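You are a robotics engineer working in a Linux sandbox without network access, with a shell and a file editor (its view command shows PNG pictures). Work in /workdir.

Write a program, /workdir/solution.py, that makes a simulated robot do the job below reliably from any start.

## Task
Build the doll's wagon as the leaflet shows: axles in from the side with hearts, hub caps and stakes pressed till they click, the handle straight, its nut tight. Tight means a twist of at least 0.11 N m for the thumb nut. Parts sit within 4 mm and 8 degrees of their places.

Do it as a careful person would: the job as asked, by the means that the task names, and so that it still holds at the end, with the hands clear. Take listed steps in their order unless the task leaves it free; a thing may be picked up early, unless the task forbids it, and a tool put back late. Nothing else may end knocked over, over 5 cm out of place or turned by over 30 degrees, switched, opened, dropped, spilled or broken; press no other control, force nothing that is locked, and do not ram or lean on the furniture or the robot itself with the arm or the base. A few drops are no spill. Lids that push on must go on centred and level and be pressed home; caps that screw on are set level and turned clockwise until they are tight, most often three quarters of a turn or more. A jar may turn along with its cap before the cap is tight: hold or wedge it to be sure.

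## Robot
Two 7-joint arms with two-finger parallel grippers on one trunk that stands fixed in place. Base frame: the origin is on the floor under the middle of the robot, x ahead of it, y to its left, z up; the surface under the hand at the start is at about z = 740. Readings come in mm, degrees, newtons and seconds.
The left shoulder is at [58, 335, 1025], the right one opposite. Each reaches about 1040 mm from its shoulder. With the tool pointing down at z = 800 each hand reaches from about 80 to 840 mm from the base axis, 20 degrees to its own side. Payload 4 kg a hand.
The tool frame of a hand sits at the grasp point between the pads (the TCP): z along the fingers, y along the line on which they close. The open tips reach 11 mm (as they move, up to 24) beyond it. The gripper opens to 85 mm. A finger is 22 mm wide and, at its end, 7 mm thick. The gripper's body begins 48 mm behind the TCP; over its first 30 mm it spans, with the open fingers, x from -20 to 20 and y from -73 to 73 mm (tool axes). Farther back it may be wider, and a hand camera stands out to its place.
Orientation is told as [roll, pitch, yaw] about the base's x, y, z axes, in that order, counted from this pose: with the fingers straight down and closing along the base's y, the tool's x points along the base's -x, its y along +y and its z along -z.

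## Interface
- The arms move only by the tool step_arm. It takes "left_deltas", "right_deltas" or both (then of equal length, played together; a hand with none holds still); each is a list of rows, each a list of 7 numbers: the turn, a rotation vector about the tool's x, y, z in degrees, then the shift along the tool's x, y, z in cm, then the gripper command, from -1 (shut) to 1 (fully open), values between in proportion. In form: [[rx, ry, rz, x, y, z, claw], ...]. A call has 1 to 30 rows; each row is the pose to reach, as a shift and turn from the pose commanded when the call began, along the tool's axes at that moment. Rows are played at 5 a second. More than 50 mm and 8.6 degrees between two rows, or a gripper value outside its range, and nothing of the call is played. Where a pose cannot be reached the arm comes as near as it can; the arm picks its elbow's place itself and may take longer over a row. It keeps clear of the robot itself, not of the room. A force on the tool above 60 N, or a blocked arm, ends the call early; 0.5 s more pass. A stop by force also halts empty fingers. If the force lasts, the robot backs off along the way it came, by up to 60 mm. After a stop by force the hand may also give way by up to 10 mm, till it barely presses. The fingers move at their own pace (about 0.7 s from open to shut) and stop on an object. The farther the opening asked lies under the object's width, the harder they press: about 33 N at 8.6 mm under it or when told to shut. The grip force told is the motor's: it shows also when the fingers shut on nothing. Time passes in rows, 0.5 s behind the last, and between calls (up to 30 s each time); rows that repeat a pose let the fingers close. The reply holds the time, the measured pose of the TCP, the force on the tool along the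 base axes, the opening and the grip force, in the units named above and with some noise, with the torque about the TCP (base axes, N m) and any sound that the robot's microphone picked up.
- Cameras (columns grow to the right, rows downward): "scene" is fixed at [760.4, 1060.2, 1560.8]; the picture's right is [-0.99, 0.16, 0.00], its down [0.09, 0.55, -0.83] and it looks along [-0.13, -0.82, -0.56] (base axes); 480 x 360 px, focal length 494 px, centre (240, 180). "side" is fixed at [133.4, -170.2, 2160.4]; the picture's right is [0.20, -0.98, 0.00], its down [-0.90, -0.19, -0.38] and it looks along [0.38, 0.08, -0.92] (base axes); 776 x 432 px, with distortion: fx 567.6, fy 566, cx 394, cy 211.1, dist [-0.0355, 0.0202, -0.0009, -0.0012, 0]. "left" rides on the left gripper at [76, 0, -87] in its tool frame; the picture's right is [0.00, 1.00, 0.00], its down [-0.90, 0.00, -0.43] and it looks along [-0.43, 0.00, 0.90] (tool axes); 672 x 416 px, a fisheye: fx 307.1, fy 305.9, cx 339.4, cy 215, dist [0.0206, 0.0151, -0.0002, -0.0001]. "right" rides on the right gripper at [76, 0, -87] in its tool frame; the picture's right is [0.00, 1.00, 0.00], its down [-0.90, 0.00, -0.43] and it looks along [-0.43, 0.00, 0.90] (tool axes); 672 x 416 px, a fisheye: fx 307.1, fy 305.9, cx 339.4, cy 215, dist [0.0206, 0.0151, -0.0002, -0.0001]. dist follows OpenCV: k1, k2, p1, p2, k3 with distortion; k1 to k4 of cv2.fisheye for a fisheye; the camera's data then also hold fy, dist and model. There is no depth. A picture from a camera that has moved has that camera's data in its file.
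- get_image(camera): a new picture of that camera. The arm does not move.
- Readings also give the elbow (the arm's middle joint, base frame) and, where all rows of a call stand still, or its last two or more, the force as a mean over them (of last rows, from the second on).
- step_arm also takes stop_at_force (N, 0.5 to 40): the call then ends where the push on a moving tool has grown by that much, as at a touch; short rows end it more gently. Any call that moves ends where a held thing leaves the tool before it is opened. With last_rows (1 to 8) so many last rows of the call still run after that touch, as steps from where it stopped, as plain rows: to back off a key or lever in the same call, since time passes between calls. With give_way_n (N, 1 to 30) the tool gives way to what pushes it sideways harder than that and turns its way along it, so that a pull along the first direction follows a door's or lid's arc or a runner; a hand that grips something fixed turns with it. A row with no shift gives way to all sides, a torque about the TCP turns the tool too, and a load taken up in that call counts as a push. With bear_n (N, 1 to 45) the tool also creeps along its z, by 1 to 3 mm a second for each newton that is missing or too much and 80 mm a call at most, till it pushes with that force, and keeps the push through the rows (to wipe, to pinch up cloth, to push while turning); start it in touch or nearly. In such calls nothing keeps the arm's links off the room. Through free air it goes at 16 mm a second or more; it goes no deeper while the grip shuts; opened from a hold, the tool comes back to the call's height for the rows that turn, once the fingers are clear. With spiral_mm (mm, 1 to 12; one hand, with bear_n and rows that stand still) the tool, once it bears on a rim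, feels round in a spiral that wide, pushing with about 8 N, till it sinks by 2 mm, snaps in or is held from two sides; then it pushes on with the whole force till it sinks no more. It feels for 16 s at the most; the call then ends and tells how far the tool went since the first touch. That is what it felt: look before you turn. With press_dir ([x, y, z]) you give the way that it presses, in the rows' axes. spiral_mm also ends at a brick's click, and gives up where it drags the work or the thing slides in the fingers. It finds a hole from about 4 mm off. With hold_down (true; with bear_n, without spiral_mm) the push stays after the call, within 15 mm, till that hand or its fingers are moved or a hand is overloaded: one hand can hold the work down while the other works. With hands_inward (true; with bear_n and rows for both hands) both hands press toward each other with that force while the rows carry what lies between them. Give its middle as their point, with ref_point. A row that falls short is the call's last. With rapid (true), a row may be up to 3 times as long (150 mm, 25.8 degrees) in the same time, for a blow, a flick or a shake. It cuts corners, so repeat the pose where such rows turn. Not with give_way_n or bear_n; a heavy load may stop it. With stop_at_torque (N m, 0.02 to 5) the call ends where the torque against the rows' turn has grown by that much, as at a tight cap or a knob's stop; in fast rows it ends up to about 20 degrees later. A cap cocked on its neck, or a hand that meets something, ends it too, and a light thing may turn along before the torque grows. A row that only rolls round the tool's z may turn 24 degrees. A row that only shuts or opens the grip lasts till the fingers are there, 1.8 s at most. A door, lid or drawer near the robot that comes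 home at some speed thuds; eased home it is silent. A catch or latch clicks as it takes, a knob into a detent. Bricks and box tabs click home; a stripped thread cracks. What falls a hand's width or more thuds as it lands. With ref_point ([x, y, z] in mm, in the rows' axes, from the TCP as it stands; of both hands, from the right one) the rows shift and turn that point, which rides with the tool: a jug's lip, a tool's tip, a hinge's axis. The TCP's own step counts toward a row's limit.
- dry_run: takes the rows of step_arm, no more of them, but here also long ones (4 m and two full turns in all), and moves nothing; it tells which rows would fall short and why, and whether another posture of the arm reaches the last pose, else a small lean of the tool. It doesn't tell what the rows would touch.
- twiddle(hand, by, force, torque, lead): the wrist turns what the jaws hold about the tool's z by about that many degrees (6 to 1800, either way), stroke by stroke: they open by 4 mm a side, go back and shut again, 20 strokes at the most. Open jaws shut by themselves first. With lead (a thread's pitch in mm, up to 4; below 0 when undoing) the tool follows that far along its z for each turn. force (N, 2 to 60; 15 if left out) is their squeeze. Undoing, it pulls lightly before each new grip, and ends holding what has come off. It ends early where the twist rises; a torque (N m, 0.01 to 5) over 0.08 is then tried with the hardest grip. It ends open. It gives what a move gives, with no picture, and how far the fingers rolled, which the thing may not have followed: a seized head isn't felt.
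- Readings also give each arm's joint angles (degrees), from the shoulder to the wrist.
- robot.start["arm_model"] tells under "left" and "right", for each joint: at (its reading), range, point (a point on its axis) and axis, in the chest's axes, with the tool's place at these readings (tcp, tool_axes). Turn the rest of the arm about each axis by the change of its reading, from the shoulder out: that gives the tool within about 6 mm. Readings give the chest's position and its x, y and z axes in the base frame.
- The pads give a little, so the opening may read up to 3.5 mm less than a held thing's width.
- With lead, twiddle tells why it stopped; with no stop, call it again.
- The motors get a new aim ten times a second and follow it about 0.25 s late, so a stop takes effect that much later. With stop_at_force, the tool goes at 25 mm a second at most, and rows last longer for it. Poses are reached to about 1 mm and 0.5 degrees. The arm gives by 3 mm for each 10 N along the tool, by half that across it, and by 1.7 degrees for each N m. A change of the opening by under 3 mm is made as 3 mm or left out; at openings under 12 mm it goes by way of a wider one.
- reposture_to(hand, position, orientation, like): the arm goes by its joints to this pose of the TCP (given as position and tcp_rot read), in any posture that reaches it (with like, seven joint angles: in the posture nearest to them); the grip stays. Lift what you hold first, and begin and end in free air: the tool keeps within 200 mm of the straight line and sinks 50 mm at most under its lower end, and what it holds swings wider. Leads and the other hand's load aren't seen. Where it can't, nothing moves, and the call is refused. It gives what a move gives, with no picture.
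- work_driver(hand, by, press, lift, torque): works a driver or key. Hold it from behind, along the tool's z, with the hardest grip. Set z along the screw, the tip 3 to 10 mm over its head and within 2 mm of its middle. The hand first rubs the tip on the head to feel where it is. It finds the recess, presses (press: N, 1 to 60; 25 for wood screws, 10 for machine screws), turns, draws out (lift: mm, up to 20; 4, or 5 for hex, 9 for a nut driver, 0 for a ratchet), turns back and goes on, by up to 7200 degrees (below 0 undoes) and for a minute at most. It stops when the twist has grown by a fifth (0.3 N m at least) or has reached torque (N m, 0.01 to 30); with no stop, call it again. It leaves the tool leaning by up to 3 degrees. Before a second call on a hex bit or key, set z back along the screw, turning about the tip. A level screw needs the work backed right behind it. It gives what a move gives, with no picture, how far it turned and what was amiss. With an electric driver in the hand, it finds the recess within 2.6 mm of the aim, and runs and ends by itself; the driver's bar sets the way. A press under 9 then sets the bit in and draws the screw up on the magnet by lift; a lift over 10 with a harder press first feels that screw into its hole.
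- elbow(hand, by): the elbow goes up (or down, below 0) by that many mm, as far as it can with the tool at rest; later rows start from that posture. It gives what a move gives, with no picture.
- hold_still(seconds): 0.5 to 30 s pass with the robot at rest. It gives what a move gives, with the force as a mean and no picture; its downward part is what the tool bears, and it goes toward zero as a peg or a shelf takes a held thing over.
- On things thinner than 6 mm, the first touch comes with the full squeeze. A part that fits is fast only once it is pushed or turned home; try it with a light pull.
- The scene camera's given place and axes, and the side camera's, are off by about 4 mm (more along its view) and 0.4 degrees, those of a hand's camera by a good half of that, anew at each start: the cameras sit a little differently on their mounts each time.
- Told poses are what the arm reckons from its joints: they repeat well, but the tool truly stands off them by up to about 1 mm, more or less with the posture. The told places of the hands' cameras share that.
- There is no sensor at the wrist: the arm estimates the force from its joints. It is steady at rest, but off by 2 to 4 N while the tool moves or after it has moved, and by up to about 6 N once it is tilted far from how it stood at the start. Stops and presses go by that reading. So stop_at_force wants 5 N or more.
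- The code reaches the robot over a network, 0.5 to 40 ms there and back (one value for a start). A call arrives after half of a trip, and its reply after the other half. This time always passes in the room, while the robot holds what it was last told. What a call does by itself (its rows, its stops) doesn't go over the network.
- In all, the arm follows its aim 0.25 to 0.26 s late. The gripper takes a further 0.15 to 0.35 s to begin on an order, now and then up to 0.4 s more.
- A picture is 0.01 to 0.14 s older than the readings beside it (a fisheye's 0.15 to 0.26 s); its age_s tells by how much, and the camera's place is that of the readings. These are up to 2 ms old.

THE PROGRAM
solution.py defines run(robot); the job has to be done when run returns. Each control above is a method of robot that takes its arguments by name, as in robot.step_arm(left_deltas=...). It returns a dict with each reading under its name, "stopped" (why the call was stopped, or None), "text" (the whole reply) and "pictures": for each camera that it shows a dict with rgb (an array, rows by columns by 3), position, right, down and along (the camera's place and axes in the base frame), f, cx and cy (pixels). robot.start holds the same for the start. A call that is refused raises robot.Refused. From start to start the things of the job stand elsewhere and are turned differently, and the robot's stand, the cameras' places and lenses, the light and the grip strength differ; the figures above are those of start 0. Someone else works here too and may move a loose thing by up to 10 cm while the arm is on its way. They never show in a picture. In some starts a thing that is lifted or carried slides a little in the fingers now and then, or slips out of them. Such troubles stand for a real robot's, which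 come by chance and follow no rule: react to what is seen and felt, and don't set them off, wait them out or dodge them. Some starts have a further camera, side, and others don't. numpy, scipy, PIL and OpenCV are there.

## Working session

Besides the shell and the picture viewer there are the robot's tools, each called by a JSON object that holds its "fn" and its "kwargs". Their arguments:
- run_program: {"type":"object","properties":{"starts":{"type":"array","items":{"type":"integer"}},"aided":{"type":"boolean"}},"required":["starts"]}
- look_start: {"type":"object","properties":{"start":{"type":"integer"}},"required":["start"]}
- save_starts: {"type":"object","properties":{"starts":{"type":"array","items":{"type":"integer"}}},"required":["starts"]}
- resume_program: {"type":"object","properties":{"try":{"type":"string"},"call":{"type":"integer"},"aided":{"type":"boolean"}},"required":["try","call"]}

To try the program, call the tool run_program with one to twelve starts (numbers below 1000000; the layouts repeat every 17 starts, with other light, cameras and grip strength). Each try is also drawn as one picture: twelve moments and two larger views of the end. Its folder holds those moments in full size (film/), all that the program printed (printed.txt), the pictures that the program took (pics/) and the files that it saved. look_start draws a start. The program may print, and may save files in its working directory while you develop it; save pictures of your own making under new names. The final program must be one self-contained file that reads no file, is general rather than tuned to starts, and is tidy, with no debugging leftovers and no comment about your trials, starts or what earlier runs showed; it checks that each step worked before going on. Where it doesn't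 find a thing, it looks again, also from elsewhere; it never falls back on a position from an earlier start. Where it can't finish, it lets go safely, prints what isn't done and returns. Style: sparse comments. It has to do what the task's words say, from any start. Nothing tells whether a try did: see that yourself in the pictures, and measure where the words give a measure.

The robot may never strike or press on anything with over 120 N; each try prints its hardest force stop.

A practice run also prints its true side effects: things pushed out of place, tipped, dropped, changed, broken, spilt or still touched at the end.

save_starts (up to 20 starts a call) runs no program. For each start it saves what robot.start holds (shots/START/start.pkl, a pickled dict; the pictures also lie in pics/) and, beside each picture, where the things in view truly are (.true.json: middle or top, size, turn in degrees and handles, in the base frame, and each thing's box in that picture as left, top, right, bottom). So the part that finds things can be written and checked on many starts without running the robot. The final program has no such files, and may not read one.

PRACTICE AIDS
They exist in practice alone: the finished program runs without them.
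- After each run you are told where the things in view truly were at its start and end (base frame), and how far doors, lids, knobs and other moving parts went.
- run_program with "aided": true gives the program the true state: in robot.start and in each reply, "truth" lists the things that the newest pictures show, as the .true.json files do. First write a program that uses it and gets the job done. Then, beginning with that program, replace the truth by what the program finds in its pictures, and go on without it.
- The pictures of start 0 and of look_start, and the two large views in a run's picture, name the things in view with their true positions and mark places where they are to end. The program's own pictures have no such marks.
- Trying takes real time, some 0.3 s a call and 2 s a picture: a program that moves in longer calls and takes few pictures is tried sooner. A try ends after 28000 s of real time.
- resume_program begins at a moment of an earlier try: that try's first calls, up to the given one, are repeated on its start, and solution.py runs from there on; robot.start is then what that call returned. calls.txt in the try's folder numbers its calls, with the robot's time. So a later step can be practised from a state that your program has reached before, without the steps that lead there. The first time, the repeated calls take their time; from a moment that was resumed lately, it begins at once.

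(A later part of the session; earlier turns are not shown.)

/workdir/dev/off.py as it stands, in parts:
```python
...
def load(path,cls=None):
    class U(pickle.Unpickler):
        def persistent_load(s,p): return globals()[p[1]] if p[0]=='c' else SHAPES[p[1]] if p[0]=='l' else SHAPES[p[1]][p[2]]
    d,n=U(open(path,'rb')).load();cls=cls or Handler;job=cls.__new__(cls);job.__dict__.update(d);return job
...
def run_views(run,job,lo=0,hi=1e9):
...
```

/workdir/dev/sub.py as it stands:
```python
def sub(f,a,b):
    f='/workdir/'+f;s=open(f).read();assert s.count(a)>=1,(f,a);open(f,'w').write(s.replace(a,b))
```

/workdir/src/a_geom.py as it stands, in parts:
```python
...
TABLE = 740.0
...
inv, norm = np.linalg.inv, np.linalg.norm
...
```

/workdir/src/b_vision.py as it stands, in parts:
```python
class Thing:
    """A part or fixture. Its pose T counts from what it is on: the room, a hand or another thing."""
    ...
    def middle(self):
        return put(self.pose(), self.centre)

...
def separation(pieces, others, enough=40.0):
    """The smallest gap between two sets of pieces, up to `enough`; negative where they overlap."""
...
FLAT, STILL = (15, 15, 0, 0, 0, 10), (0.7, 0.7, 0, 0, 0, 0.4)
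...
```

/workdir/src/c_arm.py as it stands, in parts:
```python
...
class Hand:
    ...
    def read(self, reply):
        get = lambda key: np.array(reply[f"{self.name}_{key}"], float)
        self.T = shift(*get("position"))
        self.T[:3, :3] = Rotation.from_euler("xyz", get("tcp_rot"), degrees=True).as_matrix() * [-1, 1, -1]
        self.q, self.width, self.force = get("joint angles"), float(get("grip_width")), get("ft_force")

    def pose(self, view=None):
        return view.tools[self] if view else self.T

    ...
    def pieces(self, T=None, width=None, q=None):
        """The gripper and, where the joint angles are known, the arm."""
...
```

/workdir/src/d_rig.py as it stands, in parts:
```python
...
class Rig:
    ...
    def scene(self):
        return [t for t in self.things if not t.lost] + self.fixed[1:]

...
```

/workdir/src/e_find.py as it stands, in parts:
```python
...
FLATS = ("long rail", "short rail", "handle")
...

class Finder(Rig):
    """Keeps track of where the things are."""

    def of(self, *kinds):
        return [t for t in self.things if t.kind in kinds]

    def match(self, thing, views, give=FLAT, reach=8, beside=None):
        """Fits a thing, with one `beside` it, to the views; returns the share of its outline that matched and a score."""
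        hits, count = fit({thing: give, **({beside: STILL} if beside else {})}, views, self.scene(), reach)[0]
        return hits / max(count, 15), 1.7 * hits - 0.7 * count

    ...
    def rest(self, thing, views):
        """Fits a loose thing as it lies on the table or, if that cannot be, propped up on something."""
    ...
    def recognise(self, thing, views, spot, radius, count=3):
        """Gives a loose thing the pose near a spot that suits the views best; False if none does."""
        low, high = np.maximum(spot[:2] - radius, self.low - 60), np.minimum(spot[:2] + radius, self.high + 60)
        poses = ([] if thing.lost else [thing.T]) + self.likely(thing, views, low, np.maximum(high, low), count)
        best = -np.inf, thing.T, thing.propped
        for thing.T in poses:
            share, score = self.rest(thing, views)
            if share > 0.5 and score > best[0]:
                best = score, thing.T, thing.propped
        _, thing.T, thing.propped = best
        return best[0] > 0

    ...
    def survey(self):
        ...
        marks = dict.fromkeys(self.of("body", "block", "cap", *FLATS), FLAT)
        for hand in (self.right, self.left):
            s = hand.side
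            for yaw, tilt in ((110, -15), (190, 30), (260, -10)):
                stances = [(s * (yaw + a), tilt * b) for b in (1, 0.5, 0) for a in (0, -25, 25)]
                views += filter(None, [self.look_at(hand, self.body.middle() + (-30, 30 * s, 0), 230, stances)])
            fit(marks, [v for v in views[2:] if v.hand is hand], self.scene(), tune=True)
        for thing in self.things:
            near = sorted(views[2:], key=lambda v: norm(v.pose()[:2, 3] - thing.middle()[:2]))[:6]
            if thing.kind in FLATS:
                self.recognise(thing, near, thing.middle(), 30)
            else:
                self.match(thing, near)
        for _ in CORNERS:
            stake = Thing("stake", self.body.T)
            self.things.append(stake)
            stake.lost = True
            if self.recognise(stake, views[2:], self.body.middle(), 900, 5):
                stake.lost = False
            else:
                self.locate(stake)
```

```bash
cd /workdir && cat src/f_handle.py src/z_run.py
```

```text
# ---------------------------------------------------------------- handling

HOVER = shift(0, 0, -65)
TILTS = (0, 15, -15, 25, -30, 35, 45, 53, 60)
SQUARE, ASKEW = (0, 180), (30, -30, 150, 210, 50, -50, 130, 230)
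LEVEL = (140, 180, 180)

# How each kind may be held: the point, the width there, how far under it the tips go, the turns of the closing
# line from its y axis and, if the hold will do to fit it, the least, best and most angle from its z to the tool's.
HOLDS = {
    "wheel": [((0, 0, -6), 56, depth, [0], (40, 90, 95)) for depth in (9, 5)],
    "axle": [((0, 0, z), 6, depth, [0], (57, 68, 92)) for depth in (10, 5.5) for z in (-90, -112)],
    "cap": [((0, 0, -6.5), 17.6, 5.2, [0], (33, 45, 55))],
    "stake": [((0, 0, -15), 17, 6, [0], None), ((0, 0, -34), 9.8, 4.6, [0], (36, 45, 55)),
              ((0, 0, -15), 17, 2.5, [0], None), ((0, 0, -24), 48, 4.5, (90, 270), None)],
    "long rail": [((x, 0, 5), 22, 3.3, SQUARE, LEVEL) for x in (0, 25, -25)]
                 + [((x, 0, 5), 22, 3.3, SQUARE + ASKEW, None) for x in (0, 55, -55)],
    "short rail": [((0, 0, 5), 22, 3.3, SQUARE, LEVEL)] + [((x, 0, 5), 22, 3.3, SQUARE + ASKEW, None) for x in (0, 35, -35)],
    "handle": [((x, 0, 4.5), 22, 2.8, SQUARE + ASKEW, None) for x in (50, 20)]
              + [((2, 0, 4.5), 22, 2.8, SQUARE, LEVEL), ((94, 0, 4.5), 48, 2.8, SQUARE, None)],
    "nut": [((0, 0, 7), 24.2, 5, [0], None), ((0, 0, 7), 24.2, 0, [0], (177, 180, 180))],
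}
ROLLS = {"axle": (0, 10, -10, 20, -20), "wheel": (0, 12, -12)}
TIP_UP = shift(25) @ about((0, 0, -18), turn(Y * 14))
DETOURS = {"axle": [shift(0, 0, -50), TIP_UP]}
FITTERS = {"wheel": ["left"], "axle": ["left"], "cap": ["left"], "handle": ["left"], "nut": ["right"]}


class Grip:
    """Where the tool is, in a thing's frame, when the finger tips reach `beyond` past a point of it."""

    def __init__(self, point, along, camera, width, beyond, spare=14, aside=0.0):
        self.T = self.held = frame(point, along, camera) @ shift(aside, 0, beyond - tip_of(width))
        self.width, self.opening, self.twin, self.penalty = width, min(width + spare, 85), np.eye(4), 0.0

    def stages(self):
        """Openings, with the tool's pose for each. The tips sink as they close, so to sweep a flat thing
        square the hand starts low and rises."""
        if self.held is self.T:
            return [(self.opening, self.T)]
        widths = np.linspace(self.opening, self.width, 5)
        return [(w, self.T @ shift(0, 0, tip_of(self.width) - tip_of(to))) for w, to in zip(widths, widths[1:])]


def leaning(down, toward, tilt):
    """The tool's z and x with the camera toward `toward` and that side tilted up."""
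    c, s = np.cos(np.radians(tilt)), np.sin(np.radians(tilt))
    return c * down + s * toward, c * toward - s * down


def pinch(pose, point, width, depth, skew, tilt, spare):
    """A grip with a level closing line whose lowest corner is `depth` under the point."""
    c, s = np.cos(np.radians(tilt)), abs(np.sin(np.radians(tilt)))
    aside = np.clip(11 - depth * s, 0, 11) * min(1, abs(tilt) / 30)
    toward = spin(Z, skew) @ unit(np.cross(Z, pose[:3, 1]))
    along, camera = leaning(-Z, toward, tilt) @ pose[:3, :3]
    return Grip(point, along, camera, width, (depth - (11 - aside) * s) / c, spare, aside * np.sign(tilt))


def twins(kind, T):
    """The poses that a thing cannot be told from T in; a round thing's have their y axis level."""
    if kind in FLATS:
        return [T] if kind == "handle" else [T, T @ turn(Z * 180)]
    poses = [T] + {"wheel": [T @ OVER], "nut": [T @ shift(0, 0, 14) @ OVER]}.get(kind, [])
    if abs(T[2, 2]) > 0.9:
        return [frame(P[:3, 3], P[:3, 2], spin(Z, a)[0]) for P in poses for a in range(0, 360, 15)]
    return [frame(P[:3, 3], P[:3, 2], s * Z) for P in poses for s in (1, -1)]


def grips(kind, T, fitting):
    """The grips on a thing that lies at T; with `fitting`, only those that will do to fit it."""
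    for pose in twins(kind, T)[:1 if kind in FLATS else None]:
        holds = [hold for hold in HOLDS[kind] if hold[-1] or not fitting]
        for rank, (point, width, depth, skews, slants) in enumerate(holds):
            depth = min(depth, put(pose, point)[2] - TABLE - 1.4)
            for skew, tilt, tight, roll in itertools.product(skews, TILTS, (False, True), ROLLS.get(kind, [0])):
                askew = skew in ASKEW
                spare = (7 if tight else 14) + (8 if width > 50 else 0) + (abs(wrap(2 * skew)) / 2.7 if askew else 0)
                if depth < 0 or fitting and askew:
                    continue
                grip = pinch(pose, point, width, depth, skew, tilt, spare)
                grip.twin = inv(T) @ pose @ turn(Z * roll)
                grip.penalty = 0.2 * rank + 0.6 * tight + 1.5 * askew + abs(roll) / 25
                slant = angle(grip.T[:3, 2], Z)
                if askew:
                    grip.held = pinch(pose, point, width, depth, 180 * round(skew / 180), tilt, spare).T
                if not fitting or slants[0] <= slant <= slants[2]:
                    grip.penalty += abs(slant - slants[1]) / 40 if fitting else abs(tilt) / 60
                    yield grip


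class Handler(Finder):
    """Takes things, puts them down and keeps the work place clear."""

    def __init__(self, robot):
        super().__init__(robot)
        self.zones, self.daring, self.dice = {}, 0.0, np.random.default_rng(1)

    def loose(self, *kinds):
        return [t for t in self.of(*kinds) if t.on is None and not t.lost]

    def fitters(self, kind):
        return [h for h in self.hands if h.name in FITTERS.get(kind, [h.name])]

    def stance(self, hand, T, opening, obstacles, bound=np.inf):
        """The cost of coming to T along the tool and leaving so."""
        cost = self.cost(hand, T, opening, obstacles)
        return cost + self.cost(hand, T @ HOVER, opening, obstacles) if cost < bound else np.inf

    def takes(self, thing, hands, options, where=None, more=()):
        """The (cost, hand, grip) by which a thing can be taken where it is, or at `where`."""
        start = thing.pose() if where is None else where
        own = [(s, start @ inv(thing.pose()) @ P) for t in self.load(thing) for s, P in t.pieces()]
        around = {hand: self.obstacles(hand, [thing]) + own + list(more) for hand in hands}
        for grip in sorted(options, key=lambda g: g.penalty):
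            for hand in hands:
                cost = grip.penalty + self.stance(hand, start @ grip.twin @ grip.stages()[0][1], grip.opening, around[hand])
                if cost < np.inf:
                    yield cost + self.daring * self.dice.random(), hand, grip

    def ease(self, thing, where, more=()):
        """What it costs to take a thing from a place so that it can be fitted."""
        takes = self.takes(thing, self.fitters(thing.kind), grips(thing.kind, where, True), where, more)
        return min((take[0] for take in itertools.islice(takes, 4)), default=8)

    def plan(self, thing, takes, goals, crowd=()):
        """The best (cost, hand, grip, goal) to bring a thing to one of the goals, or None."""
        best, known = (np.inf,), {}
        around = {hand: self.obstacles(hand, [thing]) + list(crowd) for hand in self.hands}
        for cost, hand, grip in sorted(takes, key=lambda take: take[0]):
            for goal in goals if cost < best[0] else ():
                T = goal @ grip.held
                key = hand, grip.opening, *np.round(T[:3] * [20, 20, 20, 1]).ravel()
                if key not in known:
                    known[key] = self.stance(hand, T, grip.opening, around[hand], best[0] - cost)
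                    known[key] += self.daring * self.dice.random() + 0.8 * max(hand.side * T[1, 2], 0)
                    if any(hand.posture(goal @ P @ grip.held, 1)[1] >= 1 for P in DETOURS.get(thing.kind, [])):
                        known[key] = np.inf
                if cost + known[key] < best[0]:
                    best = cost + known[key], hand, grip, goal
        return best if best[0] < np.inf else None

    def reach(self, hand, thing, grip, give=FLAT):
        """Brings the open fingers round a thing, by sight, and shuts them."""
        self.grip(hand, max(grip.opening, 55))
        self.travel(hand, thing.pose() @ grip.T @ HOVER)
        view, before = self.look(hand), thing.middle()
        if not self.check(thing, [view], give, least=0.55) or norm(thing.middle() - before) > 7:
            thing.lost = thing.on is None
            raise Trouble(f"the {thing.kind} is not where it was")
        for stage, (opening, place) in enumerate(grip.stages()):
            T = thing.pose() @ place
            self.grip(hand, opening)
            if stage == 0:
                self.settle(hand, T @ shift(0, 0, -35))
            if self.line(hand, T, 10, stop_at_force=12) and norm(hand.T[:3, 3] - T[:3, 3]) > 3:
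                thing.lost = thing.on is None
                raise Trouble(f"the fingers met something at the {thing.kind}")
        self.grip(hand, 0)
        if not -4.5 < hand.width - grip.width < (3 if grip.held is grip.T else 20):
            self.grip(hand, grip.opening)
            thing.lost = thing.on is None
            raise Trouble(f"the fingers missed the {thing.kind}")

    def take(self, hand, thing, grip, lift=True):
        for rider in self.load(thing):
            rider.T = inv(grip.twin) @ rider.T if rider.on is thing else rider.T
        thing.T = thing.T @ grip.twin
        self.reach(hand, thing, grip)
        error = inv(hand.T) @ thing.pose() @ grip.T
        thing.on, thing.propped = hand, False
        thing.T = shift(error[0, 3], 0, error[2, 3]) @ turn(Y * turn_of(error)[1]) @ inv(grip.held)
        hand.opening, hand.held = grip.opening, grip.held
        if lift:
            self.lift(hand, 60)

    def lift(self, hand, height):
        def fine(T):
            q, strain = hand.posture(T)
            return strain < 1 and separation(hand.pieces(T, q=q), self.other(hand).pieces(), 15) >= 15

        above = shift(0, 0, height) @ hand.aim
        if not fine(above):
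            self.settle(hand, shift(0, 0, 20) @ hand.aim)
            drawn_in = (self.raised(hand, above, 0) or [above])[0]
            above = drawn_in if fine(drawn_in) else hand.aim @ shift(0, 0, 20 - height)
        if self.line(hand, above, 15):
            raise Trouble("stopped while lifting")
        hand.free = hand.aim

    def let_go(self, hand, back=HOVER):
        self.grip(hand, hand.opening)
        self.line(hand, hand.aim @ back)
        hand.busy, hand.free = False, hand.aim

    def set_down(self, hand, thing, goal):
        T = goal @ inv(thing.T)
        self.travel(hand, shift(0, 0, 45) @ T, steady=thing is self.body or len(self.load(thing)) > 1)
        self.line(hand, shift(0, 0, 8) @ T, 10, stop_at_force=12)
        self.line(hand, shift(0, 0, -1) @ T, 4, stop_at_force=8)
        thing.on, thing.T = None, goal
        self.let_go(hand)
        self.grip(hand, max(hand.opening, 55))
        thing.lost = not self.check(thing, [self.look(hand)], least=0.55)
        if thing.lost:
            self.locate(thing)

    def spots(self, thing, movers):
        """Poses on the table, outside the work zones, where a thing has room; the best first."""
        cell, corner = 4.0, np.array([100, self.middle - 700])
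        free = np.ones((250, 350), np.uint8)
        for solid, T in self.clutter(thing, *self.hands) + sum(self.zones.values(), []):
            cells = ((put(T, solid.corners)[:, :2] - corner) / cell).astype(np.int32)
            cv2.fillConvexPoly(free, cv2.convexHull(cells[:, ::-1].copy()), 0)
        room = cv2.distanceTransform(free, cv2.DIST_L2, 5) * cell
        grid = np.array(list(itertools.product(range(290, 760, 20), self.middle + np.arange(-480, 500, 20))))
        spans = [np.min([abs(norm(grid - h.shoulder[:2], axis=1) - 480) for h in hands], 0)
                 for hands in (movers, self.fitters(thing.kind))]
        far = sum(np.maximum(span - 130, 0) / 100 + 9 * (span > 250) for span in spans)
        far = far + norm(grid - thing.middle()[:2], axis=1) / 600
        options = []
        for rank, (lie, _, yaws) in enumerate(LIES[thing.kind][:2 if thing.kind == "cap" else 1]):
            for yaw in range(0, 360, 30) if len(yaws) > 1 else [0]:
                skin = put(turn(Z * yaw) @ lie, np.vstack([s.skin for s in thing.solids]))[::3, :2]
                gap = room[tuple(((grid[:, None] + skin - corner) / cell).astype(int).T)].min(0)
                score = far + 12 / np.minimum(gap + 0.1, 45) + 9 * (gap < 16) + 0.3 * self.dice.random(len(grid))
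                options += [(score[i] + 0.1 * rank, level(*grid[i], yaw) @ lie) for i in np.argsort(score)[:12] if score[i] < 9]
        return [T for _, T in sorted(options, key=lambda option: option[0])]

    def place_for(self, thing, takes):
        """The plan to put a thing where it is out of the way and easy to take for fitting, or None."""
        zones = sum(self.zones.values(), [])
        takes = sorted(takes, key=lambda take: take[0])[:12]
        best = np.inf, None
        for rank, spot in enumerate(self.spots(thing, {hand for _, hand, _ in takes}) if takes else []):
            if best[0] < 1.2 + rank / 15 + self.daring or rank > 70:
                break
            ease = self.ease(thing, spot, zones)
            choice = ease < best[0] and self.plan(thing, takes, twins(thing.kind, spot))
            if choice and ease + (choice[0] - takes[0][0]) / 2 < best[0]:
                best = ease + (choice[0] - takes[0][0]) / 2, choice
        return best[1]

    def move_aside(self, thing):
        """Moves a thing to a better place or, where it is hemmed in, one of its neighbours."""
        near = {t: separation(t.pieces(), thing.pieces(), 70) for t in self.loose(*HOLDS) if t is not thing}
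        neighbours = sorted((t for t in near if near[t] < 70 and t.kind not in ("wheel", "axle")), key=near.get)
        for mover in self.burden(thing) + [thing] + neighbours:
            if mover is thing or self.daring or not self.burden(mover):
                takes = list(self.takes(mover, self.hands, grips(mover.kind, mover.pose(), False)))
                choice = self.place_for(mover, takes)
                if choice:
                    _, hand, grip, goal = choice
                    self.take(hand, mover, grip)
                    return self.set_down(hand, mover, goal)
        thing.lost = True
        raise Trouble(f"the {thing.kind} cannot be taken")

    def burden(self, thing):
        """The things that lean on a flat one."""
        return [t for t in self.loose(*HOLDS) if thing.kind in FLATS and t.propped and t is not thing
                and separation(t.pieces(), thing.pieces(), 4) < 4]

    def clear(self, zone):
        for _ in range(20):
            inside = [t for t in self.loose("stake", "cap", "nut", *FLATS) if separation(t.pieces(), zone, 0) < 0]
            if not inside:
                return
            self.move_aside(min(inside, key=lambda t: t.kind in FLATS))
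        raise Trouble("the work place cannot be cleared")

    def choose(self, things, goals, crowd=()):
        """The best (thing, hand, grip, goal) for fitting one of the things, or None."""
        plans = {t: self.plan(t, self.takes(t, self.fitters(t.kind), grips(t.kind, t.pose(), True)), goals, crowd)
                 for t in things if t.kind == "axle" or not t.propped and not self.burden(t)}
        thing = min(filter(plans.get, plans), key=lambda t: plans[t][0], default=None)
        return thing and (thing, *plans[thing][1:])

    def fetch(self, kind, goals, crowd=(), among=None):
        """Takes a thing of a kind so that it can be brought to one of the goals; returns hand, thing and goal."""
        for _ in range(5):
            things = sorted(among or self.loose(kind), key=lambda t: (t.propped, len(self.burden(t))))
            choice = self.choose(things, goals, crowd)
            if choice:
                thing, hand, grip, goal = choice
                self.take(hand, thing, grip)
                return hand, thing, goal
            if things:
                self.move_aside(things[self.dice.integers(len(things)) if self.daring else 0])
        raise Trouble(f"no {kind} can be brought to its place")

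    def drop_off(self, hand, thing):
        """Puts down what a hand still holds: at a free place if it can, else straight down."""
        grip = Grip((0, 0, 0), Z, X, 0, 0, hand.opening)
        grip.held = inv(thing.T)
        choice = thing is not self.body and len(self.load(thing)) == 1 and self.place_for(thing, [(0, hand, grip)])
        if choice and not self.daring > 2:
            return self.set_down(hand, thing, choice[3])
        self.line(hand, shift(0, 0, TABLE + 25 - hand.T[2, 3]) @ hand.aim, 8, stop_at_force=8)
        self.lose(hand)
        self.let_go(hand)

    def free_hands(self):
        for hand in self.hands:
            if not self.load(hand) and hand.claw == -1 and hand.width > 1.5:
                self.grip(hand, min(hand.width + 14, 85))
            if norm(hand.T[:3, 3] - hand.free[:3, 3]) > 5 and not self.body.rides(hand):
                self.line(hand, hand.free, 12)
            hand.busy = False
        for thing in self.things:
            if thing.on in self.hands:
                self.drop_off(thing.on, thing)

    def tidy_up(self):
        """Frees both hands after a step that went wrong, and finds what has got lost."""
        self.free_hands()
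        for thing in sorted((t for t in self.things if t.lost), key=lambda t: t is not self.body):
            self.locate(thing)


def run(robot):
    job = Builder(robot)
    trouble = job.attempt(job.survey) and job.attempt(job.survey) or job.attempt(job.choose_places)
    if trouble:
        print(f"Nothing is done: {trouble}.")
    else:
        job.build()
        job.attempt(job.free_hands)
        undone = [name for name, *_ in job.steps()]
        print(f"Not done: {', '.join(undone)}." if undone else "The wagon is built.")
    for hand in job.hands:
        job.attempt(job.park, hand)
```

```bash
cd /workdir && sed -n 1,300p src/g_build.py
```

```text
# ---------------------------------------------------------------- building

HEART_SIDE, FAR_SIDE = -HALF_WIDTH, HALF_WIDTH
SEATED, HOME = -6.5, -9.0
RAILS = [("long rail", shift(0, y, 12)) for y in (-42, 42)] + [
    ("short rail", shift(x, 0, 22) @ turn(Z * 90)) for x in (-87, 87)]
TIGHT = 0.17
TAPS = [np.zeros(3)] + [r * spin(Z, a)[0] for r, first in ((1, 0), (2, 30)) for a in range(first, 360, 60)]

CARRY = [Grip((-62, 0, -56), Z, s * Y, 22, 30, 20) for s in (1, -1)]
TONGUE_END = (158, 0, -35)
TONGUE = Grip(TONGUE_END, *leaning(Z, -X, 60), 24, 12, 20)
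OUTLINE = np.vstack([s.corners for s in SHAPES["body"]]
                    + [put(shift(x, 0, AXLE_DEPTH + 2) @ turn(X * 90), SHAPES["wheel"][0].corners) for x in AXLES])
CROSSBAR = Grip((94, 0, 4.5), *leaning(-Z, -X, 40), 48, 9, 16)
ON_DECK = frame((-50, 0, tip_of(0)), -Z, -X)
UPRIGHT = shift(7, 0, -DECK) @ OVER     # the body after it is turned over, in its frame before that


def bore(x, y, way=1):
    """The pose of something on the line of an axle that points to the far side, or with way -1 back."""
    return frame((x, y, AXLE_DEPTH), way * Y, -Z)


def bolster(x):
    return Grip((x, 28, -56), *leaning(Z, Y, -30), 22, 18, 20)


def spear(wheel, side, roll, depth):
    """An axle that far through a standing wheel; it points a little down, or the wheel would tip and jam on it."""
    way = side * unit(wheel.pose()[:3, 2] * [1, 1, 0])
    tip = wheel.middle() - 7 * way + 0.7 * Z + depth * (way - 0.087 * Z)
    return frame(tip, way - 0.14 * Z, Z) @ turn(Z * roll)


def tipped(degrees, gap=0.0, spun=True):
    """The wagon, held by its tongue and tipped up from where it lay upside down; `gap` over the table."""
    P = shift(-110 * spun) @ about(TONGUE_END, turn(Z * 180 * spun) @ turn(Y * degrees))
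    return shift(0, 0, -gap - put(P, OUTLINE)[:, 2].max()) @ P


def buffer(x, y, camera):
    """The tool with its shut fingers across the line of an axle."""
    return frame((x, y, AXLE_DEPTH), Z, camera * Y) @ shift(0, 0, 8 - tip_of(0))


# For each stage of the upturned body: its best place, the room it needs, and poses the left and right hand must take.
FOOT = [box((-112, 112), (-67, 67), (-60, 0)), box((100, 182), (-22, 22), (-60, 0))]
STAGES = {
    "axles": ((490, -150, 0),
              FOOT + [box((-95, 95), (-165, -55), (-75, -13)), box((-85, 85), (-245, -55), (-110, -28))],
              [buffer(x, -92, 1) for x in AXLES], [bolster(x).T for x in AXLES]),
    "wheels": ((490, -150, 180), FOOT + [box((-105, 105), (-125, 140), (-75, -11))],
               [buffer(x, 62, -1) for x in AXLES], [buffer(x, -92, -1) for x in AXLES]),
    "upright": ((480, -160, 90), [box((-130, 130), (-95, 95), (-70, 0)), box((130, 262), (-55, 55), (-70, 0))],
                [TONGUE.T, TONGUE.T @ HOVER, tipped(68, 40) @ TONGUE.T, tipped(90, 30) @ TONGUE.T,
                 UPRIGHT @ shift(*STUD) @ CROSSBAR.T, frame((94, 42, -125), Z, X)],
                [frame((149, 0, -70), Z, -X), frame((-80, 42, -125), Z, -X)]),
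}


class Builder(Handler):
    """The steps of the leaflet."""

    def __init__(self, robot):
        super().__init__(robot)
        self.places, self.fast, self.overview, self.inspected = {}, set(), None, False

    def choose_places(self):
        """Picks for each stage a place within easy reach from which few parts have to be moved."""
        staying = self.loose("stake", "cap", "nut", *FLATS)
        for name, ((x, y, yaw), room, *poses) in STAGES.items():
            stored = [] if name == "upright" else self.of("wheel", "axle")
            fixed = [p for t in self.of("rack", "cradle", "block") + stored + self.fixed for p in t.pieces()]
            options = []
            for dx, dy, turned in itertools.product(range(-60, 61, 20), range(-140, 101, 20), range(-20, 21, 10)):
                P = level(x + dx, y + dy, yaw + turned) @ OVER
                zone = [(s, P) for s in room]
                if separation(fixed, zone, 0) >= 0:
                    inside = [t for t in staying if separation(t.pieces(), zone, 0) < 0]
                    options.append((np.hypot(dx, dy) / 80 + abs(turned) / 30 + 0.5 * len(inside), P, inside))
            best = np.inf,
            for cost, P, inside in sorted(options, key=lambda option: option[0]):
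                if cost < best[0]:
                    cost += sum(self.cost(h, P @ T, 40, fixed) for h, some in zip(self.hands, poses) for T in some)
                    best = min(best, (cost, P, inside), key=lambda option: option[0])
            if best[0] == np.inf:
                raise Trouble("there is no room to work")
            self.places[name], self.zones[name] = best[1], [(s, best[1]) for s in room]
            staying = [t for t in staying if t not in best[2]]

    def upright(self):
        return self.body.pose()[2, 2] > 0.9

    def stage(self, name):
        """Clears the place of a stage and brings the body there."""
        body = self.body
        if self.upright():
            self.zones = {name: [(s, body.pose() @ inv(UPRIGHT)) for s in STAGES["upright"][1]]}
            return self.clear(self.zones[name])
        self.zones = {key: self.zones[key] for key in itertools.dropwhile(name.__ne__, self.zones)}
        self.clear(self.zones[name])
        away = inv(self.places[name]) @ body.pose()
        if norm(away[:3, 3]) > 12 or norm(turn_of(away)) > 6 or body.propped:
            choice = self.plan(body, self.takes(body, self.hands, CARRY), [self.places[name]])
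            if choice is None:
                raise Trouble("the body cannot be carried")
            _, hand, grip, goal = choice
            self.take(hand, body, grip)
            self.set_down(hand, body, goal)

    def see_body(self, hand):
        """Measures where the body stands, from well above."""
        body, before = self.body, self.body.middle()
        across = heading(body.pose()[:3, 1])
        stances = [(across + a + side, tilt) for tilt in (-5, 10, -20, 25) for a in (0, -20, 20, -45, 45) for side in (0, 180)]
        self.overview = self.look_at(hand, before + Z * 20, 250, stances, 0.22)
        if self.overview is None:
            raise Trouble("the wagon cannot be looked at")
        if not self.check(body, [self.overview], least=0.62) or norm(body.middle() - before) > 3:
            body.lost = not self.recognise(body, [self.overview], before, 50)
        if body.lost or norm(body.middle() - before) > 25:
            raise Trouble("the wagon is not where it was")

    def both_views(self, hand, thing, T):
        """Brings a held thing to a pose; pictures of it by its own hand and, from aslant, by the other."""
        self.travel(hand, T @ inv(thing.T), steady=thing.kind == "axle")
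        hand.busy = True
        ahead = heading(np.cross(hand.T[:3, 1], Z))
        turns = (90, 120, 60, 140, 40, 160, 20) if thing.kind in ("axle", "stake") else (45, 30, 65, 90, 0, 120, 150)
        stances = [(ahead + s * a, tilt) for tilt in (-22, -8, -34, 10) for a in turns for s in (1, -1)]
        other = self.other(hand)
        side = self.look(other) if other.busy else self.look_at(other, T[:3, 3] - 15 * Z, 235, stances, 0.15)
        return [self.look(hand)] + [side] * bool(side)

    def in_hand(self, thing, views, target):
        """Measures how a held thing, which may have slid in the fingers, stands to its target."""
        before = thing.T
        starts = [turn(Y * a) @ T for T in guesses(thing) + [shift(0, 0, 8) @ before] for a in (0, -7, 7)]
        (share, score), snug = self.match(thing, views, SNUG, 8, target), thing.T
        self.match_best(thing, starts, views, SLID, 12)
        slid = self.match(thing, views, SLID, 4)
        share, thing.T = (slid[0], thing.T) if slid[1] > score + 7 else (share, snug)
        if share < 0.45:
            thing.T = before
            raise Trouble(f"the {thing.kind} sits askew in the fingers")

    def still_there(self, views):
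        self.body.lost = self.doubt(self.body, views)
        if self.body.lost:
            raise Trouble("the wagon is not where it was")

    def present(self, hand, thing, place):
        """Brings a held thing to a place in the body's frame and measures both again there."""
        views = self.both_views(hand, thing, self.body.pose() @ place)
        self.still_there(views)
        self.in_hand(thing, views, self.body)

    def insert(self, hand, thing, goal, way, start, slack, spread=2.0):
        """Slides a held thing `start` mm along `way` to its goal; where it butts, it tries round about."""
        self.make_way(hand)
        across = frame((0, 0, 0), way, np.roll(way, 1) + 0.1)
        for tap in TAPS:
            T = shift(*put(across, tap * spread)) @ goal @ inv(thing.T)
            self.settle(hand, shift(*-way * start) @ T)
            self.line(hand, T, 1.5, stop_at_force=5)
            if (T - hand.T)[:3, 3] @ way < slack:
                return
            self.line(hand, shift(*-way * (start + 4)) @ T, 8)
        raise Trouble(f"the {thing.kind} does not go in")

    def release(self, hand, thing, place, back=HOVER):
        thing.on, thing.T = self.body, place
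        self.let_go(hand, back)
        self.confirm(thing, [self.look(hand)])

    def sits(self, thing, views):
        place = thing.T
        seen = self.check(thing, views, (3, 3, 3, 4, 4, 4), 8, 0.45) and norm(put(thing.T - place, thing.centre)) < 5
        thing.T = place
        return seen

    def confirm(self, thing, views):
        """Makes sure that a fitted part is at its place: if it is not seen there, that it lies nowhere else."""
        place = thing.T
        if self.sits(thing, views) or self.sits(thing, self.watch(thing.middle(), distance=220)):
            return
        expected = thing.middle()
        thing.move_to(None)
        try:
            self.locate(thing)
            astray = norm(thing.middle() - expected) > 5
        except Trouble:
            astray = False
        if astray:
            self.fast.discard(thing)
            raise Trouble(f"the {thing.kind} is not at its place")
        thing.on, thing.T, thing.lost = self.body, place, False

    def part(self, kind, place):
        """The part that is fitted at a place of the body, or None."""
        return next((t for t in self.of(kind) if t.on is self.body and norm((t.T - place)[:3, 3]) < 15), None)

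    def press(self, ways, most):
        """Pushes on with these hands, each its way, till something clicks."""
        clicks = self.clicks
        for _ in range(0, most, 2):
            if self.lines({hand: shift(*2 * way) @ hand.aim for hand, way in ways.items()}, 2) or self.clicks > clicks:
                break
        return self.clicks > clicks

    def wheel_on_axle(self):
        """An axle in the left hand, the wheel on it and where that stood; it is speared unless it is on already."""
        left = self.left
        around = self.obstacles(left, self.of("axle"))
        spears = []
        for roll, wheel, side in itertools.product((0, 15, -15), self.loose("wheel"), (1, -1)):
            path = [(solid, spear(wheel, side, roll, -12)) for solid in SHAPES["axle"]]
            if abs(wheel.pose()[2, 2]) < 0.4 and separation(path, around, 4) >= 4:
                spears.append((spear(wheel, side, roll, 25), wheel, side, roll))
        for axle, wheel in itertools.product(self.loose("axle"), self.loose("wheel")):
            x, y, z = put(inv(axle.pose()), wheel.middle())
            if np.hypot(x, y) < 9 and -SHAFT < z < 0:
                wheel.on, wheel.T = axle, shift(0, 0, z)
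        laden = [t for t in self.loose("axle") if len(self.load(t)) > 1]
        if laden:
            wheel = next(t for t in self.things if t.on is laden[0])
            stood = wheel.pose()
            self.fetch("axle", [self.body.pose() @ shift(0, 0, -60) @ bore(0, -70)], among=laden[:1])
            return laden[0], wheel, stood
        hemmed = [wheel for wheel in self.loose("wheel") if self.ease(wheel, wheel.pose()) > 1.5]
        goals = [goal for goal, wheel, *_ in spears if wheel in hemmed]
        if self.daring or not self.choose(self.loose("axle"), goals):
            goals = [goal for goal, *_ in spears]
        _, axle, goal = self.fetch("axle", goals)
        wheel, *how = next(rest for T, *rest in spears if T is goal)
        views = self.both_views(left, axle, shift(0, 0, 35) @ spear(wheel, *how, -25))
        wheel.lost = not any(self.check(wheel, views, (give, give, 0.1, 2, 2, 5), 2 * give) for give in (5, 12))
        if wheel.lost:
            raise Trouble("the wheel is not where it was")
        self.in_hand(axle, views, wheel)
        self.make_way(left)
        self.settle(left, spear(wheel, *how, -8) @ inv(axle.T))
        self.line(left, spear(wheel, *how, 25) @ inv(axle.T), 2.5, stop_at_force=5)
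        stood, wheel.on, wheel.T = wheel.T, axle, shift(0, 0, -18)
        self.line(left, left.aim @ axle.T @ turn(Z * -how[1]) @ TIP_UP @ turn(Z * how[1]) @ inv(axle.T), 5)
        self.lift(left, 70)
        return axle, wheel, stood

    def fit_axle(self, x):
        left, right, body = *self.hands, self.body
        self.stage("axles")
        self.see_body(right)
        axle, wheel, stood = self.wheel_on_axle()
        held = inv(axle.T)[2, 3] + 10
        self.travel(left, body.pose() @ shift(0, 0, -70) @ bore(40, -110) @ inv(axle.T) @ turn(Y * 5), steady=True)
        for by in (33, -36):
            self.settle(left, left.aim @ turn(Y * by))
        views = self.both_views(left, axle, body.pose() @ shift(0, 0, -30) @ bore(x, HEART_SIDE - 50))
        along = [shift(0, 0, z) for z in range(int(held), 0, 4)]
        if self.match_best(wheel, along, views, (2, 2, 5, 8, 8, 0), 10)[0] < 0.4:
            wheel.on, wheel.T, wheel.lost = None, stood, True
            raise Trouble("the wheel is not on the axle")
        self.still_there(views)
        self.in_hand(axle, views, body)

        right.busy = True
        self.reach(right, body, bolster(x), STILL)
        right.opening, way, depth = 50, body.pose()[:3, 1], -inv(axle.T)[2, 3] - 38
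        self.insert(left, axle, body.pose() @ bore(x, HEART_SIDE + depth), way, depth + 4, depth - 30)
        depth += (left.aim @ axle.T - body.pose() @ bore(x, HEART_SIDE + depth))[:3, 3] @ way
        pinched = (inv(body.pose()) @ left.aim @ inv(left.held))[1, 3] - HEART_SIDE
        for stroke in [(100 - depth) / 2] * 2:
            start = body.pose() @ bore(x, HEART_SIDE + pinched - stroke) @ left.held
            self.grip(left, 20)
            self.settle(left, start)
            self.grip(left, 0)
            self.line(left, shift(*way * stroke) @ start, 2.5, stop_at_force=10)
            depth += (left.aim - start)[:3, 3] @ way
        axle.move_to(body)
        wheel.move_to(body)
        self.let_go(left)
        axle.T, wheel.T = bore(x, HEART_SIDE - 14 + SHAFT), bore(x, HEART_SIDE - 7) @ shift(-1.5)
        self.push_home(left, x, SHAFT - 14 - depth)
        self.lift(left, 60)
        left.busy = False
        self.let_go(right)
        self.see_body(right)
        for part in (axle, wheel):
            self.confirm(part, [self.overview])

    def push_home(self, hand, x, out=0.0):
        """Pushes an axle that stands out by so much home with the shut fingers, which stay behind its head."""
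        def behind(gap):
            return self.body.pose() @ buffer(x, HEART_SIDE - 37 - gap, hand.side)

        self.grip(hand, 0)
        self.travel(hand, shift(0, 0, 50) @ behind(out + 20))
```

```bash
cd /workdir && sed -n 301,600p src/g_build.py
```

```text
        hand.busy = True
        self.settle(hand, behind(out + 20))
        for gap, pace, force in ((6, 5, 9), (0.5, 2, 6)):
            self.line(hand, behind(gap), pace, stop_at_force=force)
        if norm((hand.T - behind(0))[:3, 3]) > 6:
            raise Trouble("the axle does not slide home")

    def slip_on(self, kind, x, y, start, slack):
        """Puts a wheel or a cap on the far end of an axle, which the right hand backs."""
        left, right = self.hands
        self.stage("wheels")
        self.see_body(right)
        places = [bore(x, y, -1) @ turn(Z * a) for a in (0, 180)]
        goals = [self.body.pose() @ shift(0, 4) @ place for place in places]
        _, thing, goal = self.fetch(kind, goals, right.pieces(self.body.pose() @ buffer(x, HEART_SIDE - 37, -1), 0))
        place = places[goal is goals[1]]
        self.present(left, thing, shift(0, start + 20, -22) @ place)
        self.push_home(right, x)
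        self.insert(left, thing, self.body.pose() @ place, -self.body.pose()[:3, 1], start, slack)
        return thing

    def fit_wheel(self, x):
        wheel = self.slip_on("wheel", x, FAR_SIDE + 8, 31, 12)
        self.release(self.left, wheel, bore(x, FAR_SIDE + 8, -1) @ shift(-1.5))
        self.lift(self.right, 60)

    def fit_cap(self, x):
        left, right, body = *self.hands, self.body
        cap = self.part("cap", bore(x, FAR_SIDE + 15))
        if cap:
            self.see_body(right)
            self.push_home(right, x)
        else:
            cap = self.slip_on("cap", x, FAR_SIDE + 14, 17, 5.5)
            self.release(left, cap, bore(x, FAR_SIDE + 16, -1))
        self.grip(left, 0)
        outside, way = body.pose() @ buffer(x, FAR_SIDE + 51, -1), body.pose()[:3, 1]
        self.travel(left, shift(0, 0, 50) @ outside)
        self.settle(left, outside)
        self.line(left, shift(*-way * 8) @ outside, 3, stop_at_force=6)
        starts = {left: shift(*way * 7) @ left.aim, right: shift(*-way * 7) @ right.aim}
        self.lines({left: shift(*-way * 6) @ left.aim, right: shift(*way * 6) @ right.aim}, 2)
        clicked = self.press({left: -way, right: way}, 20)
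        self.lines(starts, 3)
        self.lines({hand: shift(0, 0, 60) @ hand.aim for hand in starts}, 20)
        for hand in starts:
            hand.busy, hand.free = False, hand.aim
        if not clicked:
            self.see_body(left)
            self.confirm(cap, [self.overview])
            raise Trouble("the hub cap did not click")
        self.fast.add(cap)

    def turn_over(self):
        """Stands the wagon on its rear end by the tongue, turns it about and lets it down on its wheels."""
        left, body = self.left, self.body
        self.stage("upright")
        self.take(left, body, TONGUE, lift=False)
        start, tool = body.pose(), inv(body.T)
        if self.play({left: [start @ tipped(68 * s, 1.5, False) @ tool for s in eased(18)]}):
            raise Trouble("the wagon could not be raised")
        self.lift(left, 40)
        self.travel(left, start @ tipped(68, 40) @ tool, steady=True)
        self.settle(left, start @ tipped(90, 30) @ tool)
        self.line(left, start @ tipped(90, 8) @ tool, 10, stop_at_force=10)
        self.line(left, start @ tipped(90, -1) @ tool, 2, stop_at_force=6)
        self.play({left: [start @ shift(258 * np.sin(np.radians(25 * s))) @ tipped(90 + 25 * s) @ tool
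                          for s in eased(8)]}, stop_at_force=15)
        T = inv(start) @ left.aim
        hinge = put(T @ body.T, TONGUE_END)
        self.play({left: [start @ shift(0, 0, put(tipped(115 + 65 * s), TONGUE_END)[2] - hinge[2])
                          @ about(hinge, turn(Y * 10 * s)) @ T for s in eased(24)]})
        body.on, body.T = None, start @ UPRIGHT
        self.let_go(left)
        self.locate(body)
        if not self.upright():
            raise Trouble("the wagon did not come down on its wheels")

    def fetch_for(self, kind, places, helper=None):
        """Takes a part for one of these places on the wagon, leaving room for a helping hand at a pose."""
        self.stage("upright")
        self.see_body(self.right)
        goals = [self.body.pose() @ place for place in places]
        crowd = [] if helper is None else self.right.pieces(self.body.pose() @ helper, 0)
        hand, thing, goal = self.fetch(kind, goals, crowd)
        return hand, thing, next(place for place, T in zip(places, goals) if T is goal)

    def seat_stake(self, corner):
        hand, stake, place = self.fetch_for("stake", twins("stake", frame((*corner, HOME), -Z, X)))
        self.present(hand, stake, shift(0, 0, 40) @ place)
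        self.insert(hand, stake, self.body.pose() @ place, -Z, 13, 5, 1.8)
        self.release(hand, stake, shift(0, 0, SEATED - HOME) @ place)

    def press_stakes(self, y):
        """Presses the front and the rear stake of a side home, each hand keeping the wagon down for the other."""
        self.stage("upright")
        self.see_body(self.right)
        pair = sorted((self.part("stake", shift(x, y, HOME)) for x in (-87, 87)), key=lambda t: -t.middle()[1])
        for stake in pair:
            self.confirm(stake, [self.overview])
        tops, overs = [put(t.pose(), (0, 0, -48)) for t in pair], {}
        for hand, top in zip(self.hands, tops):
            self.grip(hand, 0)
            outward, around = unit(top - np.mean(tops, 0)), self.obstacles(hand, pair)
            poses = [frame(top + Z * (tip_of(0) + 5), -Z, spin(Z, a) @ outward) for a in (0, -30, 30, -60, 60, -90, 90)]
            overs[hand] = min(poses, key=lambda T: round(self.cost(hand, T, 0, around), 1))
            self.travel(hand, shift(0, 0, 30) @ overs[hand])
            hand.busy = True
        self.lines(overs, 15)
        clicks = self.clicks
        self.lines({hand: shift(0, 0, -12) @ T for hand, T in overs.items()}, 2)
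        for hand, stake in zip(self.hands, pair):
            if stake not in self.fast and self.press({hand: -Z}, 22):
                self.fast.add(stake)
            self.line(hand, shift(0, 0, -12) @ overs[hand], 4)
        if self.clicks - clicks > 1:
            self.fast.update(pair)
        self.lines({hand: shift(0, 0, 3) @ T for hand, T in overs.items()}, 3)
        self.lines({hand: shift(0, 0, 50) @ T for hand, T in overs.items()}, 20)
        for hand, stake in zip(self.hands, pair):
            hand.busy, hand.free = False, hand.aim
            stake.T = shift(0, 0, HOME - stake.T[2, 3]) @ stake.T
        if not self.fast.issuperset(pair):
            raise Trouble("a stake did not click")

    def fit_rail(self, kind, place):
        hand, rail, place = self.fetch_for(kind, twins(kind, place))
        self.present(hand, rail, shift(0, 0, 60 - place[2, 3]) @ place)
        self.insert(hand, rail, shift(0, 0, -0.5) @ self.body.pose() @ place, -Z, 43.5 - place[2, 3], 7)
        self.release(hand, rail, place)

    def fit_handle(self):
        left, right, body = *self.hands, self.body
        _, handle, place = self.fetch_for("handle", [shift(*STUD)], ON_DECK)
        self.present(left, handle, shift(0, 0, 45) @ place)
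        self.grip(right, 0)
        deck = body.pose() @ ON_DECK
        self.travel(right, shift(0, 0, 55) @ deck)
        right.busy = True
        self.settle(right, shift(0, 0, 4) @ deck)
        self.line(right, shift(0, 0, -7) @ deck, 2)
        T = body.pose() @ place @ inv(handle.T)
        self.settle(left, shift(0, 0, 26) @ T)
        self.line(left, shift(0, 0, 14) @ T, 1.5, stop_at_force=5)
        if (left.T - T)[2, 3] > 16.5:
            self.play({left: [left.aim] * 3}, bear_n=8, spiral_mm=4)
            left.aim = left.T
        self.line(left, shift(0, 0, (T - left.aim)[2, 3] - 0.5) @ left.aim, 2.5, stop_at_force=6)
        if (left.T - T)[2, 3] > 5:
            raise Trouble("the handle does not go on its stud")
        handle.on, handle.T = body, place
        self.let_go(left)
        self.lift(right, 60)

    def see_handle(self, hand):
        """Measures how the handle hangs on its stud."""
        handle = self.part("handle", shift(*STUD))
        self.see_body(hand)
        before = handle.T
        for droop, swing in itertools.product((8, 0), (0, -12, 12)):
            handle.T = shift(*STUD) @ shift(0, 0, droop / 4) @ turn(Z * swing) @ turn(Y * droop)
            if self.check(handle, [self.overview], (1, 1, 2, 2, 6, 10), 12, 0.6) and norm(handle.T[:2, 3] - STUD[:2]) < 4:
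                return
        handle.T = before
        self.confirm(handle, [self.overview])

    def hold_handle(self):
        """The left hand takes the handle by its crossbar and holds it level and straight."""
        left, handle = self.left, self.part("handle", shift(*STUD))
        self.reach(left, handle, CROSSBAR, (2, 2, 3, 2, 10, 10))
        left.busy, left.opening, handle.T = True, CROSSBAR.opening, shift(*STUD)
        self.line(left, handle.pose() @ CROSSBAR.T, 3)

    def fit_nut(self):
        left, right, body = *self.hands, self.body
        nut = self.part("nut", shift(*STUD) @ shift(0, 0, 12))
        self.see_handle(left)
        if nut:
            self.hold_handle()
        else:
            _, nut, place = self.fetch_for("nut", [shift(*STUD) @ shift(0, 0, 16)])
            self.hold_handle()
            self.present(right, nut, shift(0, 0, 40) @ place)
            T = body.pose() @ place @ inv(nut.T)
            self.settle(right, shift(0, 0, 10) @ T)
            self.line(right, T, 1.5, stop_at_force=6)
            self.play({right: [shift(*2.5 * np.sin(np.pi * s) * spin(Z, 1080 * s)[0]) @ right.aim
                               for s in np.linspace(0, 1, 28)]})
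            nut.on, nut.T = body, place
        self.screw(nut)
        self.let_go(right)
        self.let_go(left)

    def screw(self, nut):
        """Turns the nut in strokes short enough to keep the fingers off the front rail, till it is tight."""
        right = self.right
        self.grip(right, 36)
        for stroke in range(60):
            T = self.body.pose() @ frame(put(nut.T, (0, 0, 7 + tip_of(24))), -Z, -X) @ turn(Z * -35)
            if norm((T - right.T)[:3, 3]) > 20:
                self.travel(right, T @ HOVER)
            self.line(right, T, 25)
            if stroke == 3 and not self.sits(nut, [self.look(self.left), self.look(right)]):
                self.let_go(right)
                self.let_go(self.left)
                self.confirm(nut, [self.look(self.left)])
                raise Trouble("the nut was not seen on its stud")
            reply = self.call("twiddle", hand="right", by=70, lead=1.25, torque=TIGHT)
            right.aim, right.claw, right.opening = right.T, 36 / 42.5 - 1, 38
            if "torque asked for" in (reply["stopped"] or ""):
                nut.T = shift(0, 0, STUD[2] + 9 - nut.T[2, 3]) @ nut.T
                self.fast.add(nut)
                return
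            nut.T = shift(0, 0, -0.24 * (nut.T[2, 3] > STUD[2] + 9)) @ nut.T
        raise Trouble("the nut does not get tight")

    def inspect(self):
        self.see_body(self.right)
        for thing in self.of(*FLATS):
            self.confirm(thing, [self.overview])
        self.inspected = True

    def steps(self):
        """The steps that are still to do, in the leaflet's order, as (name, method, arguments)."""
        ends, sides = dict(zip(AXLES, ("front", "rear"))), {42: "left", -42: "right"}
        for x, end in ends.items():
            if not self.part("axle", bore(x, HEART_SIDE - 14 + SHAFT)):
                yield f"{end} axle", self.fit_axle, x
        for x, end in ends.items():
            if not self.part("wheel", bore(x, FAR_SIDE + 7)):
                yield f"second {end} wheel", self.fit_wheel, x
        for x, end in ends.items():
            if self.part("cap", bore(x, FAR_SIDE + 15)) not in self.fast:
                yield f"{end} hub cap", self.fit_cap, x
        if not self.upright():
            yield "turning the wagon over", self.turn_over
        for x, y in CORNERS:
            if not self.part("stake", shift(x, y, HOME)):
                yield f"{'front' if x > 0 else 'rear'} {sides[y]} stake", self.seat_stake, (x, y)
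        for y, side in sides.items():
            if any(self.part("stake", shift(x, y, HOME)) not in self.fast for x in (-87, 87)):
                yield f"pressing the {side} stakes", self.press_stakes, y
        for name, (kind, place) in zip(("right", "left", "rear", "front"), RAILS):
            if not self.part(kind, place):
                yield f"{name} rail", self.fit_rail, kind, place
        if not self.part("handle", shift(*STUD)):
            yield "handle", self.fit_handle
        if self.part("nut", shift(*STUD) @ shift(0, 0, 12)) not in self.fast:
            yield "thumb nut", self.fit_nut
        if not self.inspected:
            yield "last check", self.inspect

    def build(self):
        failures = {}
        for name, step, *arguments in iter(lambda: next(self.steps(), None), None):
            self.daring = 0.6 * failures.get(name, 0)
            try:
                step(*arguments)
                for hand in self.hands:
                    hand.busy = False
            except Trouble as trouble:
                while trouble:
                    print(f"{name}: {trouble}")
                    failures[name] = failures.get(name, 0) + 1
                    if failures[name] > 7:
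                        return
                    trouble = self.attempt(self.tidy_up)

    @staticmethod
    def attempt(action, *arguments):
        """Does something; returns the trouble it ran into, if any."""
        try:
            action(*arguments)
        except Trouble as trouble:
            return trouble
        return None
```

```bash
cd /workdir && cat > /tmp/e.py <<'EOF'
exec(open('dev/sub.py').read())
sub('src/e_find.py','''        best = -np.inf, thing.T, thing.propped
        for thing.T in poses:
            share, score = self.rest(thing, views)
            if share > 0.5 and score > best[0]:
                best = score, thing.T, thing.propped
''','''        alike = [p for t in self.scene() if t.kind == thing.kind and t is not thing for p in t.pieces()]
        best = -np.inf, thing.T, thing.propped
        for thing.T in poses:
            share, score = self.rest(thing, nearest(views, thing))
            score *= 0.75 if thing.propped else 1
            if share > 0.5 and score > best[0] and separation(thing.pieces(), alike, 0) > -3:
                best = score, thing.T, thing.propped
''')
sub('src/e_find.py','''class Finder(Rig):''','''def nearest(views, thing):
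    return sorted(views, key=lambda view: norm(view.pose()[:2, 3] - thing.middle()[:2]))[:6]


class Finder(Rig):''')
sub('src/e_find.py','''            near = sorted(views[2:], key=lambda v: norm(v.pose()[:2, 3] - thing.middle()[:2]))[:6]
            if thing.kind in FLATS:
                self.recognise(thing, near, thing.middle(), 30)
            else:
                self.match(thing, near)
''','''            if thing.kind in FLATS:
                self.recognise(thing, nearest(views[2:], thing), thing.middle(), 30)
            else:
                self.match(thing, nearest(views[2:], thing))
''')
EOF
python3 /tmp/e.py; cat > /tmp/a.py <<'EOF'
exec(open('/workdir/dev/off.py').read())
for run in sorted(glob.glob('/workdir/runs/043*'))[int(sys.argv[1])::2]:
    job=load(run+'/mark_survey.pkl',Builder);n=min(int(os.path.basename(f)[5:-4]) for f in glob.glob(run+'/mark_[0-9]*'))
    V=run_views(os.path.basename(run),job,1,n)[2:]
    old=job.of('stake');job.things=[t for t in job.things if t.kind!='stake'];t0=time.time();out=[]
    for _ in range(5):
        s=Thing('stake',job.body.T);job.things.append(s);s.lost=True;ok=job.recognise(s,V,job.body.middle(),900,5);s.lost=not ok
        out.append((round(min(norm(o.middle()-s.middle()) for o in old)),'P'*int(s.propped),round(s.middle()[2]-TABLE,1),*np.round(job.match(s,nearest(V,s),STILL),2).tolist()) if ok else None)
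    print(run[-7:],len(V),round(time.time()-t0),*out)
EOF
(python3 /tmp/a.py 0 & python3 /tmp/a.py 1; wait) 2>&1 | sed 's/np.float64//g'
```

```text
_start1 14 19 (1, '', (7.5), 0.88, 196.3) (1, '', (7.5), 0.86, 115.3) (0, '', (7.5), 0.83, 74.1) (4, '', (17.5), 0.81, 50.2) None
_start2 14 21 (0, '', (7.5), 0.9, 92.3) (0, '', (7.5), 0.93, 85.1) (127, '', (17.5), 0.78, 66.2) (1, 'P', (7.8), 0.87, 74.6) (3, '', (7.5), 0.69, 38.8)
_start4 14 19 (1, '', (7.5), 0.78, 115.0) (1, 'P', (12.0), 0.89, 155.0) (1, 'P', (7.7), 0.82, 69.4) (1, 'P', (7.8), 0.82, 46.6) (0, '', (7.5), 0.91, 90.0)
_start7 13 19 (0, '', (7.5), 0.84, 167.1) (1, '', (7.5), 0.83, 137.9) (2, 'P', (13.8), 0.86, 107.0) (0, '', (7.5), 0.83, 72.1) (177, 'P', (3.1), 0.44, 1.5)
start13 14 19 (1, '', (7.5), 0.85, 184.8) (0, '', (7.5), 0.9, 84.0) (0, '', (7.5), 0.76, 78.6) (0, '', (7.5), 0.8, 37.3) None
_start3 14 21 (2, '', (7.5), 0.86, 153.7) (11, '', (17.5), 0.77, 84.6) (11, '', (17.5), 0.74, 66.6) (1, '', (7.5), 0.64, 79.3) (107, 'P', (5.5), 0.63, 14.2)
_start6 13 20 (0, '', (7.5), 0.92, 99.7) (10, '', (17.5), 0.76, 83.2) (3, '', (7.5), 0.75, 77.9) (2, '', (7.5), 0.7, 70.6) None
_start8 14 20 (1, '', (7.5), 0.86, 121.9) (7, 'P', (0.4), 0.8, 114.5) (1, '', (7.5), 0.83, 74.1) (0, '', (7.5), 0.82, 41.3) (1, 'P', (7.8), 0.89, 121.1)
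```

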